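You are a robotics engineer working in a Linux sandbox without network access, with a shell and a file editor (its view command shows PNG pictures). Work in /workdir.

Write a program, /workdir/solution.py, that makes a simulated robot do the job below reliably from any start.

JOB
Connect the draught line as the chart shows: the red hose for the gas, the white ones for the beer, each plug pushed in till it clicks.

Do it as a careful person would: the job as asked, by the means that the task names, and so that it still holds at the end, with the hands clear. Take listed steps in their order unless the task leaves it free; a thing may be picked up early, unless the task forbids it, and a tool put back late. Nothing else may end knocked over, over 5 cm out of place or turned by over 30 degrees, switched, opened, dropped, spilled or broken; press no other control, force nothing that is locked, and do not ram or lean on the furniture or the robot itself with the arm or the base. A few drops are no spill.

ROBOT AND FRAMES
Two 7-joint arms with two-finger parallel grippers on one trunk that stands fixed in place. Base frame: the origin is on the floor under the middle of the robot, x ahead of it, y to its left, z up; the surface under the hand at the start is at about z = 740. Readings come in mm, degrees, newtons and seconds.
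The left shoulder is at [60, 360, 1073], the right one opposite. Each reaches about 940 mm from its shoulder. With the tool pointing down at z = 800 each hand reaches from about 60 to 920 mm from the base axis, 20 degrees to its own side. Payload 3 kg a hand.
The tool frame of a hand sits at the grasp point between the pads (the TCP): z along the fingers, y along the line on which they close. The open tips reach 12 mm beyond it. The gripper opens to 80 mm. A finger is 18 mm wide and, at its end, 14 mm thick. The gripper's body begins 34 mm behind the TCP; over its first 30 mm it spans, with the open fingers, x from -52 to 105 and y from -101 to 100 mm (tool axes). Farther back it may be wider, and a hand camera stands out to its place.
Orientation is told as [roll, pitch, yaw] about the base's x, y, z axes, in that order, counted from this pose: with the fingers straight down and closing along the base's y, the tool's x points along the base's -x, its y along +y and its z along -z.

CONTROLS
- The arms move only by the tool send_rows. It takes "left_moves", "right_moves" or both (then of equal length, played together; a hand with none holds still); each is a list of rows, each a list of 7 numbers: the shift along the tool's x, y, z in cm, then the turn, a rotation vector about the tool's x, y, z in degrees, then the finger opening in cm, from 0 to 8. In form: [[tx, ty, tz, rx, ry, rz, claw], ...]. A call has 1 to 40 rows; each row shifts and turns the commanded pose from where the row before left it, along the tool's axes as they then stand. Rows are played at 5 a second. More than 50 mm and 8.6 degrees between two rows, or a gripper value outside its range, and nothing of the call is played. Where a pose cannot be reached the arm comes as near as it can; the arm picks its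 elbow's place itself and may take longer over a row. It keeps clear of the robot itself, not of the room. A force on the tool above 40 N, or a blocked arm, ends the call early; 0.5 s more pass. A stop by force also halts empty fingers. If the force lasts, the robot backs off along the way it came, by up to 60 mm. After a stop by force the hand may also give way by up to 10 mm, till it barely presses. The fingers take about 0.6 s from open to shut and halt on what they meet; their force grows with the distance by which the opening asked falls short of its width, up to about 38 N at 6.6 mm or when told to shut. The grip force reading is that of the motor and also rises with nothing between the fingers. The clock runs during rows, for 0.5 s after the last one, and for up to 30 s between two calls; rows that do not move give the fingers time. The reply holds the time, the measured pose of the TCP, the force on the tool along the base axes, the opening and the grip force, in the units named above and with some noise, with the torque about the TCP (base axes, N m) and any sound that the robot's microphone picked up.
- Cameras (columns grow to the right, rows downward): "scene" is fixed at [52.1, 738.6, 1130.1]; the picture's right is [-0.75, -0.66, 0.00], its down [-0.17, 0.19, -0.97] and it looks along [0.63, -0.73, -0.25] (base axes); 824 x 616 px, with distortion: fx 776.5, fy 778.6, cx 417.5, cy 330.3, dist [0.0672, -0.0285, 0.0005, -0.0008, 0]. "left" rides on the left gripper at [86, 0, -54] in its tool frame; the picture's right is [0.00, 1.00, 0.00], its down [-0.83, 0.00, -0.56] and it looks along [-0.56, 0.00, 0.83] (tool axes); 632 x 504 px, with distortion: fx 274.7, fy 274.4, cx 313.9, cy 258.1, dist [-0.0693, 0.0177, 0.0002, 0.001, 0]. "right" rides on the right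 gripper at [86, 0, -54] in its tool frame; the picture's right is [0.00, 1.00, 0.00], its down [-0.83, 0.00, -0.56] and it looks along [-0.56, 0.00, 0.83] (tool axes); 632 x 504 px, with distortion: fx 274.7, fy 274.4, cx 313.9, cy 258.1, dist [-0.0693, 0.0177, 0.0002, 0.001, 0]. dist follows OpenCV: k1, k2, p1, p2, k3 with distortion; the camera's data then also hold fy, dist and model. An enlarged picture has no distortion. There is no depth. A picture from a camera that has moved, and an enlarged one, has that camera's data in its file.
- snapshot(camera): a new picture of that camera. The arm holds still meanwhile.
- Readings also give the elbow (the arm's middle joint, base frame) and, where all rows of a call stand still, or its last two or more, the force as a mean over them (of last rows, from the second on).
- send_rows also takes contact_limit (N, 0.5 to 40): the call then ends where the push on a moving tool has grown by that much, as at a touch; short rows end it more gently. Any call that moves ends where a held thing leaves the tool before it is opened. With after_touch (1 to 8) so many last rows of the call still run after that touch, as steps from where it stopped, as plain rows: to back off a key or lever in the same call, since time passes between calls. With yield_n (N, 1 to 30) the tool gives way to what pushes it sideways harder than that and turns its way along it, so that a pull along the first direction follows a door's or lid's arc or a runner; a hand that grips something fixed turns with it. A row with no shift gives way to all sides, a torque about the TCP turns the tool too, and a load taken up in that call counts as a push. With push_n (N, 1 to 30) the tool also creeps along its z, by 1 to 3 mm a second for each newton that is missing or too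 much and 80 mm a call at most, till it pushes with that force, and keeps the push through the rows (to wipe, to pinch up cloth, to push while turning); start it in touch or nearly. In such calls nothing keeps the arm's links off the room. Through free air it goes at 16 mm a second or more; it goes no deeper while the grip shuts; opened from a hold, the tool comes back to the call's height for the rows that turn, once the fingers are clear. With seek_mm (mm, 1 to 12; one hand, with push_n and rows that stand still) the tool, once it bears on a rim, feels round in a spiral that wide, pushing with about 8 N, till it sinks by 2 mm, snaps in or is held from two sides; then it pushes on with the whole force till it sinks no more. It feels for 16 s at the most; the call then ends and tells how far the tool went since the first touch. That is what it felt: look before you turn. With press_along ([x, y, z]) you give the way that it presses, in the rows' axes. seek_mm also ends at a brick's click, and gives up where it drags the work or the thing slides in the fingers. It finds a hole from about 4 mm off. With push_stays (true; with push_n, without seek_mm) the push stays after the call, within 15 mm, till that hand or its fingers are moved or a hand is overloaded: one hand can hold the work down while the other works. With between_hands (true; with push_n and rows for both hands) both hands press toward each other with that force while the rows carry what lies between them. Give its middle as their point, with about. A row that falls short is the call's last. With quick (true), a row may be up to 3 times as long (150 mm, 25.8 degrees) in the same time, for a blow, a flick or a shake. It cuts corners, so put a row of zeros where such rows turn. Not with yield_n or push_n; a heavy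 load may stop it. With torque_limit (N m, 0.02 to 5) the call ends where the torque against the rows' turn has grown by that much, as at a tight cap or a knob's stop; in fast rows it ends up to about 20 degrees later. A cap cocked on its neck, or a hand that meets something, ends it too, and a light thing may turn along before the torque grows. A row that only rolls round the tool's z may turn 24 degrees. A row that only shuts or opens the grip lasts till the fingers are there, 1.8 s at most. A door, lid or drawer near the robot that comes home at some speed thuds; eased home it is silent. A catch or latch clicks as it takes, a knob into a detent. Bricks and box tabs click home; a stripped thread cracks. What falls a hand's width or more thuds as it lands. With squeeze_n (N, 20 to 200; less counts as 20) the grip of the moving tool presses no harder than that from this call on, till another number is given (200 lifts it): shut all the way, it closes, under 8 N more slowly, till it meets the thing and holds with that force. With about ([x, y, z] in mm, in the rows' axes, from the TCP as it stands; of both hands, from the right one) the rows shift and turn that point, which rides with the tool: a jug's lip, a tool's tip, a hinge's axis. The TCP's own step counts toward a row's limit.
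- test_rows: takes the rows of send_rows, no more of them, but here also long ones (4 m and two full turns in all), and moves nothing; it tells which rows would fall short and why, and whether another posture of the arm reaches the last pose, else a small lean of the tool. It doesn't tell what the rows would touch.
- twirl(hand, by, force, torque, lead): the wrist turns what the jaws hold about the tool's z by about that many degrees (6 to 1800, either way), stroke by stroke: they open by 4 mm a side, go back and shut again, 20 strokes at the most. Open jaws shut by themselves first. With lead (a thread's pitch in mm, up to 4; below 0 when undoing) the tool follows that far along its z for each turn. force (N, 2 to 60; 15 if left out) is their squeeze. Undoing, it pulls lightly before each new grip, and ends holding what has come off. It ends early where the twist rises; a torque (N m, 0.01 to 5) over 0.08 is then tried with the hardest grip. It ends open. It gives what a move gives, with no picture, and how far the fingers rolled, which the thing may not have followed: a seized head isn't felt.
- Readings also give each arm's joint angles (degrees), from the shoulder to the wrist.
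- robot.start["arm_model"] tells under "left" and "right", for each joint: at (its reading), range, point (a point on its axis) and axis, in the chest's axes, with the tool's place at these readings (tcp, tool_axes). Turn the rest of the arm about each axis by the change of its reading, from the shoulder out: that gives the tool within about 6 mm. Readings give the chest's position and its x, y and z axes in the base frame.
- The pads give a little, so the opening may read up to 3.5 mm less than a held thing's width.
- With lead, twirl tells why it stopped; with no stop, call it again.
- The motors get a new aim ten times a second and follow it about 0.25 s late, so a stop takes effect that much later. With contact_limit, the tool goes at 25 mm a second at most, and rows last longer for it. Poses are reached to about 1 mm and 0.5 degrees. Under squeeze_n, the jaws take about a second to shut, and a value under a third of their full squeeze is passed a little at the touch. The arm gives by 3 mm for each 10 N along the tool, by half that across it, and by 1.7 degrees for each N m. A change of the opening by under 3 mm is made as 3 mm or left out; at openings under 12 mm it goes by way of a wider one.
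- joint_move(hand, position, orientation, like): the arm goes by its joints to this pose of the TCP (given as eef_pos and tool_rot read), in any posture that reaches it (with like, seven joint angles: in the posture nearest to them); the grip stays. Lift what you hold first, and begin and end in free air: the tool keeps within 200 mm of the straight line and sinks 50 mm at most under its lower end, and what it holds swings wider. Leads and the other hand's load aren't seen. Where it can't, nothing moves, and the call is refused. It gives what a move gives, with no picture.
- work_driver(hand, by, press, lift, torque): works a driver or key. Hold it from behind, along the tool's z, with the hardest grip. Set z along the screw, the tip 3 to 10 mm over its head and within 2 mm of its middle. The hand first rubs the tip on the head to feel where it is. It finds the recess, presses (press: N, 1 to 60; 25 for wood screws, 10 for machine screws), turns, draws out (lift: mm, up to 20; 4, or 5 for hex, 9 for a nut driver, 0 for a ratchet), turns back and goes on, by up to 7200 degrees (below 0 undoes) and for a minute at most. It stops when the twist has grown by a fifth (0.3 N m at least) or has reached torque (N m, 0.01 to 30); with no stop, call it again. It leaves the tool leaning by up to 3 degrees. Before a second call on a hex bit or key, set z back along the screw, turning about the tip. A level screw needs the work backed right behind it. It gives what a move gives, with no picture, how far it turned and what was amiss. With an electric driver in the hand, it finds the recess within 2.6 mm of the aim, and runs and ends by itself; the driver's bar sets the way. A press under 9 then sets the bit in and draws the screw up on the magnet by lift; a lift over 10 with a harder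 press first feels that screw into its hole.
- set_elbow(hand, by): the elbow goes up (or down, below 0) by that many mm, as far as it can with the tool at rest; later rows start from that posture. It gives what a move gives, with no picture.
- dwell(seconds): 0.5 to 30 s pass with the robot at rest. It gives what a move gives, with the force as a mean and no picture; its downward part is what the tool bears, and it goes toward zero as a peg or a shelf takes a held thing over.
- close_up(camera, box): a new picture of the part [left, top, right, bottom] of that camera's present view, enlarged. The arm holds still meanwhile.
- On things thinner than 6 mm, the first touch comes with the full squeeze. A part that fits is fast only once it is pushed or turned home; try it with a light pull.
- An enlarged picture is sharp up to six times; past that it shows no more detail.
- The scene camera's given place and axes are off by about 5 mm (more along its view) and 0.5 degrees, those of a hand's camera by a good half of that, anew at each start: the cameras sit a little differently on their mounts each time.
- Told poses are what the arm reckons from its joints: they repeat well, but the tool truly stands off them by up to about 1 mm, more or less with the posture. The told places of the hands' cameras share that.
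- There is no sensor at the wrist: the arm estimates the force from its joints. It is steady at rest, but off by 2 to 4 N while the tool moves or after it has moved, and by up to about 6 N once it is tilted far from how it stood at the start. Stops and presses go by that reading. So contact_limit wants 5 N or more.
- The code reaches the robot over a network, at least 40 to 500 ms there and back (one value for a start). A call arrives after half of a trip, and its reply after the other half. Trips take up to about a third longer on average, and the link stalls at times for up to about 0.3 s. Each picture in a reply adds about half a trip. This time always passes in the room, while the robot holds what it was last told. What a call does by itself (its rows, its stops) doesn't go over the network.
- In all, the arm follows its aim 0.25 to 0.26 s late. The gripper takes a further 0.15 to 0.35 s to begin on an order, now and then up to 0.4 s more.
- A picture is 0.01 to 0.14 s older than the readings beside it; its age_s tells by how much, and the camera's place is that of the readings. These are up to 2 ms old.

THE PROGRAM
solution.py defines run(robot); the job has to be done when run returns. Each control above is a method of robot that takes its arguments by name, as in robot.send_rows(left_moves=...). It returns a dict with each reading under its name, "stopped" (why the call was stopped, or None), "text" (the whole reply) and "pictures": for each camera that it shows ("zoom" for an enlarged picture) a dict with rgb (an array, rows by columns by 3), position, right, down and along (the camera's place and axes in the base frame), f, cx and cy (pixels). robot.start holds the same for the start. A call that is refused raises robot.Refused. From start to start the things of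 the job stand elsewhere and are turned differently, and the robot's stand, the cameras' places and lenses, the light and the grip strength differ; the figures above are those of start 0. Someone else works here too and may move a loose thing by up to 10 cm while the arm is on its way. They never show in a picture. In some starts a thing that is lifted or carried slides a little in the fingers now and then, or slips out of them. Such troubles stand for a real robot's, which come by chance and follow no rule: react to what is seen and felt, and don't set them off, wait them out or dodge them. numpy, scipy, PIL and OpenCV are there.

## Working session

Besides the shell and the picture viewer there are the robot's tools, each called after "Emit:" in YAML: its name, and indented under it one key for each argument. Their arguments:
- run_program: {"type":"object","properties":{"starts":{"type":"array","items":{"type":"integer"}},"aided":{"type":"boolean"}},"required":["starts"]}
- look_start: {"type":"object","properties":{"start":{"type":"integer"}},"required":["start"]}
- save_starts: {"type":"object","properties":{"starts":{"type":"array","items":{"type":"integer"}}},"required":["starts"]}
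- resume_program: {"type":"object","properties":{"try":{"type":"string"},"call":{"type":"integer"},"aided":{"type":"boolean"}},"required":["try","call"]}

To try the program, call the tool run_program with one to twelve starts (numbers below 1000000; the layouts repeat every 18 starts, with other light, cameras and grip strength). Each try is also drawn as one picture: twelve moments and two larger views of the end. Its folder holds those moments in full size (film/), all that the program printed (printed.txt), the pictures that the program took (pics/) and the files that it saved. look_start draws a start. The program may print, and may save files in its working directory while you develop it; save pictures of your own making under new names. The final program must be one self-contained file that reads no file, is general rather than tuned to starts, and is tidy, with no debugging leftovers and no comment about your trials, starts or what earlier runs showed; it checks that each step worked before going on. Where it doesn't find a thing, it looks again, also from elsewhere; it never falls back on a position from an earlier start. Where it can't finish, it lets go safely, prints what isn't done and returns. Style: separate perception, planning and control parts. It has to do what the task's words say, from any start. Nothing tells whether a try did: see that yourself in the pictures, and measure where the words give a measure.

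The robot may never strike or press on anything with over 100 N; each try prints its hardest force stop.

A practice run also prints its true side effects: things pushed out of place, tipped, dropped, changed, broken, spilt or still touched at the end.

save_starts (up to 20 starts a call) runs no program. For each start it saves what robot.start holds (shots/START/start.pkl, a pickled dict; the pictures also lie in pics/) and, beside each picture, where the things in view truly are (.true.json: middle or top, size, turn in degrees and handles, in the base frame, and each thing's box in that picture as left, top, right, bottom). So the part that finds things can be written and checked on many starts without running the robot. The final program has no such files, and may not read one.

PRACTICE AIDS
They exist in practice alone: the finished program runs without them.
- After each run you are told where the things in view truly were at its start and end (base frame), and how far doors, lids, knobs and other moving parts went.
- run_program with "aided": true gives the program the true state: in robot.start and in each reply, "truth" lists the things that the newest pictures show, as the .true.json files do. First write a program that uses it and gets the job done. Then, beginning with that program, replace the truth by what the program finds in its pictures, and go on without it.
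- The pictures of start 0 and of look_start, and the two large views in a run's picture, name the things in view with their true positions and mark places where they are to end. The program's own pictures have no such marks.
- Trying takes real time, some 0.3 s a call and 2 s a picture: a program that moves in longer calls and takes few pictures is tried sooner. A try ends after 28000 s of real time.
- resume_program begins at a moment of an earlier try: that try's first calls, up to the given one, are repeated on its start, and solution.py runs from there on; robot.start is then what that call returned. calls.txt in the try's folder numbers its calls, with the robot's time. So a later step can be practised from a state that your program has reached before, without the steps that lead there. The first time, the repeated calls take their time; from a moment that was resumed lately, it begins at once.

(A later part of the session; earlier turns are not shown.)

```bash
cd /workdir; sed -n 1,520p parts/30_planning.py
```

```text
# ---------------------------------------------------------------------------------------------
# Planning
# ---------------------------------------------------------------------------------------------

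# --- The arm and the hand ---

class Arm:
    """Kinematics of one arm, from the model that the robot tells."""
    FLANGE, WRIST_OFFSET = 207.0, 88.0

    def __init__(self, start, side):
        model, chest = start["arm_model"][side], np.array(start["chest position"])
        self.sign = 1 if side == "right" else -1
        self.home, self.ranges = np.array(model["at"], float), np.array(model["range"], float)
        self.points, self.tcp = np.array(model["point"]) + chest, np.array(model["tcp"]) + chest
        self.joint_axes = np.array(model["axis"]) / np.linalg.norm(model["axis"], axis=1, keepdims=True)
        self.tool_axes = np.array(model["tool_axes"], float).T

    def swing(self, places):
        return self.sign * yaw_of(places - self.points[0])

    def within_range(self, yaws):
        """The same yaws, wound the way that the wrist can turn."""
        return wrap(yaws - 75 * self.sign) + 75 * self.sign

    def safe_tilt(self, places, yaws):
        """The most that the hand may tilt without lining up with the forearm, which flips the wrist."""
        way = places - self.points[0]
        lean = (np.hypot(way[..., 0], way[..., 1]) - 300) / 9.5
        return lean - 10 + 0.35 * np.abs(wrap(yaws - yaw_of(way)))

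    def strain(self, places, axes, yaws):
        """A quick guess at how hard poses are to reach: 0 is easy, 1 and more is out of range."""
        flange = places - self.FLANGE * axes[..., 2]
        way = np.einsum("...i,...ij->...j", self.points[0] - flange, axes)
        span = np.hypot(np.hypot(way[..., 0], way[..., 1]) - self.WRIST_OFFSET, way[..., 2])
        twist = np.abs(self.swing(places) - self.sign * yaws - self.ranges[6].mean()) - np.ptp(self.ranges[6]) / 2
        return np.maximum.reduce([0 * span, (span - 640) / 65, (300 - span) / 85, (twist + 55) / 45])

    def forward(self, posture):
        turns = Rotation.from_rotvec(self.joint_axes * (posture - self.home)[:, None], degrees=True).as_matrix()
        turn, shift = np.eye(3), np.zeros(3)
        for joint, point in zip(turns, self.points):
            turn, shift = turn @ joint, shift + turn @ (point - joint @ point)
        return turn @ self.tcp + shift, turn @ self.tool_axes

    def posture(self, place, axes, yaw):
        """Joint angles for a pose, with the elbow as upright as may be, and by how much they miss it."""
        def residuals(posture):
            tcp, tool_axes = self.forward(posture)
            return np.r_[place - tcp, 200 * (axes - tool_axes).ravel(), 0.03 * posture[2], 0.01 * posture[4]]

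        low, high = self.ranges[:, 0] + 4, self.ranges[:, 1] - 4
        swing = self.swing(place)
        guess = np.clip([swing, 20, 0, 110, 0, 50, swing - self.sign * yaw], low + 1, high - 1)
        fit = optimize.least_squares(residuals, guess, bounds=(low, high), ftol=1e-3, max_nfev=30)
        return fit.x, np.linalg.norm(fit.fun[:-2])


def box(middle, half, lean=0.0):
    return np.array(middle, float), np.array(half, float), Rotation.from_euler("y", lean, degrees=True).as_matrix()


CAMERA_BOX = box((92.5, 0, -69), (12.5, 13, 15), -34)
HAND_BOXES = (box((0, 0, -40), (13, 101, 6)),              # underside of the body
              box((0, 0, -73), (22, 101, 28)),             # body
              box((-37, 0, -66), (15, 15, 22)),            # bracket on its front
              box((0, 0, -165), (46, 46, 55)),             # wrist
              CAMERA_BOX)
HAND_CORNERS = np.concatenate([middle + (np.array(list(itertools.product((-1, 1), repeat=3))) * half) @ lean.T
                               for middle, half, lean in HAND_BOXES])
FINGER_TIP, FINGER_HALF_WIDTH, FINGER_THICKNESS = 12.5, 9.0, 14.0
CLUTTER_TOP = BENCH_Z + 175


def finger_box(opening):
    """The space that the open fingers take or close on."""
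    return box((0, 0, FINGER_TIP - 27), (FINGER_HALF_WIDTH, opening / 2 + FINGER_THICKNESS, 27))


def gap_to_balls(boxes, places, axes, balls):
    """Least gap between boxes in the tool frame and balls (x, y, z, radius), for each pose."""
    local = np.float32(balls[..., :3] - places[..., None, :]) @ np.float32(axes)
    gaps = []
    for middle, half, lean in boxes:
        beyond = np.abs((local - np.float32(middle)) @ np.float32(lean)) - np.float32(half)
        gaps.append(np.linalg.norm(np.maximum(beyond, 0), axis=-1) + np.minimum(beyond.max(axis=-1), 0))
    return (np.min(gaps, axis=0) - balls[..., 3]).min(axis=-1, initial=100.0)


def plug_balls(end):
    along = np.array([-28.0, -19.0, -9.0, 0.0, 9.0, 18.0, 25.0])
    return np.c_[end.centre + np.outer(along, heading(end.yaw)), [3.0, 5.0, 9.0, 9.0, 9.0, 4.0, 4.0]]


def hose_balls(hose):
    points = along_curve(hose.points, np.arange(0, arc_lengths(hose.points)[-1], 8.0))
    return np.concatenate([np.c_[points, np.full(len(points), HOSE_RADIUS)]]
                          + [plug_balls(end) for end in hose.ends if end and not end.port])


def plan_view(*balls):
    """A function that tells how far points are from the nearest ball as seen from above, up to 60 mm."""
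    tree = cKDTree(np.concatenate([np.zeros((0, 4)), *balls])[:, :2])
    return lambda points: np.minimum(tree.query(points[..., :2], distance_upper_bound=60)[0], 60)


@dataclass
class Scene:
    """What the last look at the bench showed."""
    sockets: dict
    area: tuple
    hoses: list
    taken: tuple
    strays: np.ndarray

    @property
    def face_x(self):
        return min(place[0] for place in self.sockets.values())

    def inside(self, points):
        """How far points are from the open edges of the bench."""
        return np.minimum(points[..., 0] - self.area[0], points[..., 1] - self.area[1])

    def firm_gap(self, places, axes, face=True):
        """Least gap between the hand and what does not give: appliances, seated plugs, things at the side."""
        corners = places[..., None, :] + HAND_CORNERS @ np.swapaxes(axes, -1, -2)
        taper = 0.3 * np.maximum(corners[..., 2] - (BENCH_Z + 100), 0)
        gap = np.maximum(self.area[2] + taper - corners[..., 1], corners[..., 2] - CLUTTER_TOP)
        if face:
            gap = np.minimum(gap, self.face_x - corners[..., 0])
        seated = np.reshape([plug_balls(seated_end(p, self.sockets[p]))[:5] for p in self.taken], (-1, 4))
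        boxes = HAND_BOXES + (finger_box(PLUG_OPENING),)
        return np.minimum(gap.min(axis=-1), gap_to_balls(boxes, places, axes, seated))


# --- A hose that slides on the bench ---

LINKS = np.r_[PLUG_TIP + PLUG_TAIL, np.full(20, HOSE_LENGTH / 20), PLUG_TIP + PLUG_TAIL]
STATIONS = np.r_[0.0, np.cumsum(LINKS)]
PLUG_LINKS = (0, len(LINKS) - 1)
FRICTION = np.r_[160.0, 170.0, LINKS[2:-1], 170.0, 160.0]    # on each node, that of 1 mm of hose being 1
STIFFNESS = 230.0 ** 3                                       # against bending, in the same units
BALL_STATIONS = np.linspace(4, STATIONS[-1] - 4, 55)
BALL_SHARES = np.array([np.interp(BALL_STATIONS, STATIONS, row) for row in np.eye(len(STATIONS))]).T
BALL_RADII = np.where(np.abs(np.minimum(BALL_STATIONS, BALL_STATIONS[::-1]) - PLUG_TIP) < PLUG_HALF, 9.0, 4.0)


def chain_of(hose):
    """The hose from above as a chain of LINKS from tip to tip; a stretch out of sight goes on straight."""
    points = hose.points[:, :2]
    first, last = hose.ends
    if last is None:
        onward = heading(yaw_of(points[-1] - points[-min(4, len(points))]))[:2]
        points = np.r_[points, [points[-1] + onward * max(HOSE_LENGTH - arc_lengths(points)[-1], 1.0)]]
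    else:
        onward = heading(last.yaw)[:2]
    nodes = along_curve(points, np.linspace(0, arc_lengths(points)[-1], len(LINKS) - 1))
    return np.r_[[nodes[0] + LINKS[0] * heading(first.yaw)[:2]], nodes, [nodes[-1] + LINKS[-1] * onward]]


def link_yaws(chains):
    return np.degrees(np.unwrap(np.radians(yaw_of(np.diff(chains, axis=-2)))))


def chain_balls(chains, link=None):
    """Balls along chains that lie on the bench, leaving out those near `link`."""
    kept = np.full(len(BALL_STATIONS), True)
    if link is not None:
        kept = (BALL_STATIONS < STATIONS[link] - 45) | (BALL_STATIONS > STATIONS[link + 1] + 45)
    places, radii = BALL_SHARES[kept] @ chains, BALL_RADII[kept]
    return np.concatenate([places, np.broadcast_to(np.c_[BENCH_Z + radii, radii], places.shape)], axis=-1)


def from_tip(chains, link):
    """The chains in the order that ends with the plug at `link`."""
    return chains if link else chains[..., ::-1, :]


def plug_poses(chains, link, back=0.0):
    """x, y and yaw of a point so far behind the middle of the plug at `link`."""
    tail, tip = np.moveaxis(from_tip(chains, link)[..., -2:, :], -2, 0)
    return np.concatenate([tip + (tail - tip) * (PLUG_TIP + back) / LINKS[0], yaw_of(tip - tail)[..., None]], axis=-1)


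def laid_down(tips, yaws, turns):
    """Chains as a hanging hose comes to lie, from the held plug's tip on: two legs and a bend of `turns`."""
    middles = (STATIONS[1:] + STATIONS[:-1]) / 2
    bow, bend = ramp(middles, 50, 110), ramp(middles, STATIONS[-1] / 2 - 50, STATIONS[-1] / 2 + 50)
    angles = yaws[:, None] + 180 + np.outer(turns, bend) + np.outer(7 * np.sign(turns), bend - bow)
    links = LINKS[:, None] * heading(angles)[..., :2]
    return np.cumsum(np.concatenate([tips[:, None], links], axis=1), axis=1)


def self_gap(chains):
    """How near the two halves of each chain come to each other."""
    places, third = BALL_SHARES @ chains, len(BALL_STATIONS) * 2 // 5
    return np.linalg.norm(places[..., :third, None, :] - places[..., None, -third:, :], axis=-1).min(axis=(-2, -1))


def slide(chain, friction, pinned, targets, walls, stiffness):
    """Slow motion of a springy chain with dry friction, for a batch of moves.

    At rest the chain makes a half turn. `pinned` (step, move, node) tells which nodes follow
    `targets`; no node passes its greatest x and y in `walls`. Returns the nodes after each step.
    """
    count = len(LINKS)
    angles = np.radians(link_yaws(chain))
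    state = np.tile(np.r_[chain[0], angles], (pinned.shape[1], 1))
    turn = angles[-1] - angles[0]
    rest = np.r_[0.0, 0.0, angles + np.linspace(0, np.copysign(np.pi, turn) - turn, count)]
    bends = np.c_[np.zeros((count - 1, 2)), np.diff(np.eye(count), axis=0)]
    springs = np.r_[2.0, np.ones(count - 3), 2.0] / LINKS[1]
    bending = np.reshape(stiffness, (-1, 1, 1)) * (bends.T * springs @ bends)
    moved_first = np.r_[0, 0, 1:count + 1]
    shared_first = np.maximum.outer(moved_first, moved_first)
    diagonal = np.arange(2, count + 2)

    def unfold():
        links = LINKS[:, None] * np.stack([np.cos(state[:, 2:]), np.sin(state[:, 2:])], axis=-1)
        return np.cumsum(np.concatenate([state[:, None, :2], links], axis=1), axis=1), links

    def beyond(values):
        return np.cumsum(values[:, ::-1], axis=1)[:, ::-1]

    nodes, links = unfold()
    slip, history = np.ones(pinned.shape[1:]), []
    for drag, pins, target, wall in zip(friction, pinned, targets, walls):
        before = nodes
        goal = np.where(pins[..., None], target, before)
        for _ in range(4):
            hold = np.where(pins, 3e4, drag / np.maximum(slip, 0.1))[..., None]
            contact = 1000.0 * (nodes > wall)
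            force = beyond(hold * (goal - nodes) + contact * (wall - nodes))[:, moved_first]
            weight = beyond(hold + contact)
            lever = np.concatenate([np.broadcast_to(np.eye(2), (len(state), 2, 2)), links[..., ::-1] * [-1, 1]], axis=1)
            system = bending + sum(lever[:, :, None, c] * lever[:, None, :, c] * weight[:, shared_first, c]
                                   for c in (0, 1))
            system[:, diagonal, diagonal] += 200.0 + np.clip((force[:, 2:] * links).sum(axis=2), 0, 1e6)
            push = (lever * force).sum(axis=2) - (bending @ (state - rest)[..., None])[..., 0]
            step = np.linalg.solve(system, push[..., None])[..., 0]
            state = state + step * 0.5 / np.maximum(np.abs(step[:, 2:]).max(axis=1, keepdims=True), 0.5)
            nodes, links = unfold()
            slip = np.linalg.norm(nodes - before, axis=2)
        history.append(nodes)
    return np.array(history)


# --- Moves ---

INSERT, HOIST, PULL, RAKE = "insert", "hoist", "pull", "rake"
LIFT = {INSERT: 60.0, HOIST: 330.0, PULL: 25.0, RAKE: 0.0}
ARCH = 150.0        # a hose that is caught on another one or on an edge is hoisted so much higher
PLUG_OPENING, STEM_OPENING, HOSE_OPENING, RAKE_OPENINGS = 25.0, 15.0, 20.0, (15.0, 45.0, 80.0)
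RUN_UP = 42.0       # straight stretch before the stem reaches the socket
HOME = 16.0         # depth of the stem in the socket when it has clicked
HOVER_Z = BENCH_Z + 250     # every move begins with the hand upright at this height
MOST_TILT = 34.0    # beyond it the camera touches the bench before the fingers do
STEPS = 28


@dataclass
class Grip:
    """How a hand takes on a hose.

    It holds a plug in order to insert it in `port` or to hoist the whole hose to another place,
    holds one link of the chain in order to pull it along, or rakes the hose away from the
    appliances with open fingers.
    """
    kind: str
    side: str
    start: np.ndarray   # x, y and yaw of the TCP
    opening: float
    cost: float
    tilt: float = 0.0
    link: int = None
    back: float = 0.0   # how far the TCP is behind the middle of the plug
    port: str = None
    roll: float = 0.0
    arch: float = 0.0   # how much higher the hand goes half way

    @property
    def on_plug(self):
        return self.link in PLUG_LINKS

    @property
    def width(self):
        """Of what it holds."""
        return 2 * (HOSE_RADIUS if not self.on_plug else STEM_RADIUS if self.back < -PLUG_HALF else PLUG_RADIUS)


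@dataclass
class Move:
    hose: Hose
    grip: Grip
    controls: np.ndarray    # of a cubic curve in x, y and yaw
    cost: float
    outcome: np.ndarray     # the chain that it should leave
    line: tuple = ()        # the two ports whose joining it serves


def floor_height(tilt):
    """Height of the TCP at which the finger tips all but touch the bench."""
    return BENCH_Z + 0.9 + FINGER_TIP * np.cos(np.radians(tilt)) + FINGER_HALF_WIDTH * np.sin(np.radians(tilt))


def floor_poses(starts, tilt):
    places = starts * [1, 1, 0] + np.multiply.outer(floor_height(tilt), Z)
    return places, hand_axes(starts[..., 2], tilt)


def plug_hold(port):
    """Tilt of the hand and the TCP's distance behind the plug's middle; the tall cooler needs more room."""
    return (30.0, 13.0) if port.startswith("COOLER") else (25.0, 6.0)


def path_poses(grips, controls, steps=STEPS):
    """Places, axes and yaws of the TCP along a curve for each grip: it rises at once and rolls on the way."""
    t = np.linspace(0, 1, steps + 1)[1:]
    track = np.stack([(1 - t) ** 3, 3 * t * (1 - t) ** 2, 3 * t * t * (1 - t), t ** 3], axis=1) @ controls
    tilt, roll, lift, arch = np.transpose([(g.tilt, g.roll, LIFT[g.kind], g.arch) for g in grips])[..., None]
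    height = floor_height(tilt) + lift + arch * np.sin(np.pi * t)
    return np.dstack([track[..., :2], height]), hand_axes(track[..., 2], tilt, roll * ramp(t, 0.25, 0.7)), track[..., 2]


def path_of(grip, controls, steps):
    return [part[0] for part in path_poses([grip], controls[None], steps)]


def socket_pose(socket, port, roll, depth):
    """Pose of the TCP with the stem of the plug that it holds `depth` deep in the socket."""
    tilt, back = plug_hold(port)
    above = floor_height(tilt) - BENCH_Z - PLUG_RADIUS
    up = Rotation.from_euler("x", roll, degrees=True).apply(Z)
    return socket + above * up + (depth - PLUG_TIP - back) * X, hand_axes(0.0, tilt, roll)


def hold_pose(scene, grip, plug):
    """Pose of the TCP on a plug. One that is to be inserted is held square, even if it is propped up."""
    yaw = plug.yaw + 180 * round((grip.start[2] - plug.yaw) / 180)
    place, axes = floor_poses(np.r_[(plug.centre - grip.back * heading(plug.yaw))[:2], yaw], grip.tilt)
    if grip.kind != INSERT:
        return place, axes
    pitch = np.clip(plug.pitch * ramp(abs(plug.pitch), 1.5, 3.5), -20, MOST_TILT - grip.tilt)
    flat = np.r_[plug.centre[:2], BENCH_Z + PLUG_RADIUS]
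    turn = Rotation.from_rotvec(-pitch * heading(plug.yaw + 90), degrees=True).as_matrix()
    square = flat + turn @ (place - flat) + np.clip(plug.centre[2] - flat[2] - 1, 0, 15) * Z
    square[2] = max(square[2], floor_height(grip.tilt + pitch))
    return (square, turn @ axes) if scene.firm_gap(square, turn @ axes) > 3 else (place, axes)


def roll_for(scene, port):
    """The least roll with which the hand has room at a socket, or None."""
    return next((roll for roll in (0.0, 15.0, -15.0, 28.0, -28.0)
                 if scene.firm_gap(*socket_pose(scene.sockets[port], port, roll, HOME), face=False) > 3), None)


def regrip_pose(scene, port):
    """Pose of the TCP on a plug that stands in its socket, or None if the hand has no room there."""
    roll = roll_for(replace(scene, taken=tuple(other for other in scene.taken if other != port)), port)
    if roll is None:
        return None
    place, axes = socket_pose(scene.sockets[port], port, roll, HOME - 4)
    balls = np.concatenate([np.zeros((0, 4))] + [hose_balls(hose) for hose in scene.hoses if port not in hose.ports])
    return (place, axes) if gap_to_balls((finger_box(PLUG_OPENING),), place, axes, balls) > 0 else None


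def backing_out(scene, move):
    """The shift that draws the stem of the gripped plug from under other hoses, which it would hook."""
    grip = move.grip
    if not grip.on_plug:
        return np.zeros(3)
    plug = move.hose.ends[grip.link > 0]
    points = np.concatenate([scene.strays] + [hose_balls(hose)[:, :3] for hose in scene.hoses if hose is not move.hose])
    ahead, aside = ((points - plug.centre) @ heading(plug.yaw + turn) for turn in (0, 90))
    across = ahead[(np.abs(aside) < 12) & (ahead > 0)]
    shift = min(across.min(initial=np.inf) - PLUG_TIP - 10, 0.0) * heading(plug.yaw)
    place, axes = floor_poses(grip.start, grip.tilt)
    return shift if scene.firm_gap(place + shift, axes) > 3 else np.zeros(3)


def routes(scene, move, arm):
    """The poses of a move from the grip on, with the hand more or less upright on the way."""
    grip = move.grip
    lift = LIFT[grip.kind]
    place, axes = floor_poses(grip.start, grip.tilt)
    place = place + backing_out(scene, move)
    places, all_axes, yaws = path_of(grip, move.controls, 14)
    places, all_axes, yaws = np.r_[[place + lift * Z], places], np.r_[[axes], all_axes], np.r_[grip.start[2], yaws]
    last = {HOIST: (45 - lift) * Z, RAKE: 6 * X}.get(grip.kind, 0.0)
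    easing = np.clip(grip.tilt - arm.safe_tilt(places, yaws), 0, grip.tilt)
    for dips in (easing, 0.0, grip.tilt / 2, grip.tilt) if grip.kind in (INSERT, HOIST) else (0.0,):
        dips = np.outer(dips + np.zeros(len(places)), Y)
        eased = places + 0.6 * dips[:, 1:2] * Z, all_axes @ Rotation.from_rotvec(dips, degrees=True).as_matrix()
        if not dips.any() or scene.firm_gap(*eased).min() > 3:
            yield [(places[0], axes), *zip(*eased), (places[-1], all_axes[-1]), (places[-1] + last, all_axes[-1])]


# --- Choosing the next move ---

# Costs are counted roughly in extra moves.
BLOCKED = 3.0       # what is done only as a last resort
BARRED = 30.0       # what is never done


def shortfall(gap, wanted, least, price=BLOCKED, slope=0.05):
    """A small cost for less room than is wanted, a large one for less than is needed."""
    return 0.5 * ramp(gap, wanted, least) + (gap < least) * (price + slope * (least - gap))


def edge_cost(inside):
    """Cost of a plug that lies so far from the edge of the bench."""
    return 1.5 * ramp(inside, 50, 10) ** 2 + BLOCKED * ramp(inside, 12, -5) + np.maximum(-inside, 0) / 40


def strain_cost(strain):
    return 0.8 * np.minimum(strain, 1) ** 2 + (strain > 1) * (BLOCKED + 0.5 * strain)


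def overhang(scene, chains, spare=0.0):
    """Whether (0 to 1) a plug of each chain stands out over the edge, so that a nudge would make it drop."""
    return ramp(np.min([scene.inside(plug_poses(chains, link)) for link in PLUG_LINKS], axis=0) - spare, 10, -5)


def dangles(scene, hose):
    """Whether the free end of a begun hose hangs down over the edge, so that from above it seems short."""
    return bool(hose.ports) and scene.inside(hose.points[-1]) < 5 and arc_lengths(hose.points)[-1] < HOSE_LENGTH - 25


def fencing(scene, line, chains):
    """Cost of the hoses `chains` being fenced in once the two ports of `line` are joined.

    It is the higher the nearer they lie to the appliances, where they are hard to get out.
    """
    first, second = (scene.sockets[port][:2] for port in line)
    half = np.array([0.0, abs(first[1] - second[1]) / 2 + 20])
    half[0] = 40 + np.sqrt(max((HOSE_LENGTH / 2) ** 2 - half[1] ** 2, 1.0))
    within = ramp(np.linalg.norm((chains - (first + second) / 2) / half, axis=-1), 1.1, 0.8)
    within *= 1 + 2 * ramp(scene.face_x - chains[..., 0], 170, 70)
    return 6.0 * within.mean(axis=-1) + 3.0 * (within[..., 1] + within[..., -2])


class Planner:
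    """Searches for the best next move with one hose, whose loose plugs are meant for the ports of `line`."""

    def __init__(self, scene, hose, line, arms, failed, random):
        self.scene, self.hose, self.line = scene, hose, line
        self.arms, self.failed, self.random = arms, failed, random
        self.chain = chain_of(hose)
        self.loose = [link for link, end in zip(PLUG_LINKS, hose.ends) if not (end and end.port)]
        self.seated = [link for link in PLUG_LINKS if link not in self.loose]
        self.plug_nodes = np.isin(np.arange(len(STATIONS)), [link + k for link in self.loose for k in (0, 1)])
        self.ports = [port for port in line if port not in scene.taken and self.leaves_room(port)]
        self.linked = [other for other in hose.beneath if hose in other.beneath and not other.ports]
        self.crossed = self_gap(self.chain) < 10
        balls = {other: hose_balls(other) for other in scene.hoses if other is not hose}
        self.others = np.concatenate([np.c_[scene.strays, np.full(len(scene.strays), HOSE_RADIUS)], *balls.values()])
        self.fixed = np.concatenate([np.zeros((0, 4))] + [balls[other] for other in balls if len(other.ports) == 2])
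        self.movable = {other: plan_view(balls[other]) for other in balls if len(other.ports) < 2}
        hanging = self.others[:, 2] > BENCH_Z + 20
        self.to_lying, self.to_hanging = plan_view(self.others[~hanging]), plan_view(self.others[hanging])
        shadows = self.others[hanging] * [1, 1, 0, 1] + [0, 0, BENCH_Z + HOSE_RADIUS, 0]
        self.others = np.r_[self.others, shadows]       # the fingers come from above
        self.to_fixed, self.to_upper = plan_view(self.fixed), plan_view(*(balls[other] for other in hose.beneath))

    def leaves_room(self, port):
        """Whether the hand has room at a socket, and still has at the others once it is taken."""
        after = replace(self.scene, taken=self.scene.taken + (port,))
        return roll_for(self.scene, port) is not None and all(
            roll_for(after, other) is not None or roll_for(self.scene, other) is None
            for other in COLOUR_OF if other not in after.taken)

    def covered(self, chains):
        """Whether (0 to 1) what lies on the hose now would still lie on it."""
        return ramp(self.to_upper(BALL_SHARES @ chains).min(axis=-1), 20, 8)

    # Where to take hold

    def room_cost(self, starts, tilt, opening, own, spare=0.0):
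        """Cost of setting the open hand down at (x, y, yaw); `own` are balls of the hose itself.

        For a place that is only foreseen, `spare` asks for more room, and nothing is barred yet.
        """
        places, axes = floor_poses(starts, tilt)
        fingers = (finger_box(opening),)
        price, slope = (BLOCKED, 0.05) if spare else (BARRED, 0.8)
        return (shortfall(self.scene.firm_gap(places, axes), 10 + spare, 3, price)
                + shortfall(gap_to_balls(fingers, places, axes, self.fixed), 8, 1, price)
                + shortfall(gap_to_balls(fingers, places, axes, self.others), 5 + spare, 0, slope=slope)
                + shortfall(gap_to_balls(fingers, places, axes, own), 4 + spare / 2, 0, slope=slope)
                + 0.6 * ramp(gap_to_balls((CAMERA_BOX,), places, axes, self.others), 3, -5)
                + shortfall(self.scene.inside(places), 10, -5))

    def pinned_cost(self, link):
        """Cost of lifting the hose at a link where its other half lies across it."""
        end = self.hose.ends[link > len(LINKS) / 2]
        if not (end and end.pinned and self.crossed):
            return 0.0
        return 4.5 if self.seated and link in PLUG_LINKS else 2.0

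    def reach_cost(self, side, starts, tilt):
        arm = self.arms[side]
        across = ramp(arm.sign * starts[..., 1], 120, 320)
        above = arm.strain(starts * [1, 1, 0] + HOVER_Z * Z, hand_axes(starts[..., 2]), starts[..., 2])
        return (strain_cost(arm.strain(*floor_poses(starts, tilt), starts[..., 2])) + across
                + 2 * BLOCKED * ramp(above, 1.1, 1.3))

    def plug_options(self, chains, link, port, second, spare=0.0):
        """(side, start poses, costs) of taking the plug at `link` of each chain to `port`.

        The hose is to run from socket to socket without a loop: for the first plug it has to bend
        toward the other socket, and the `second` has to turn the way that makes it do so.
        """
        tilt, back = plug_hold(port)
        yaws = link_yaws(from_tip(chains, link))
        bend = yaws[:, -1] - yaws[:, 0]
        wanted_bend = np.copysign(180.0, self.scene.sockets[MATE_OF[port]][1] - self.scene.sockets[port][1])
        poses = plug_poses(chains, link, back)
```

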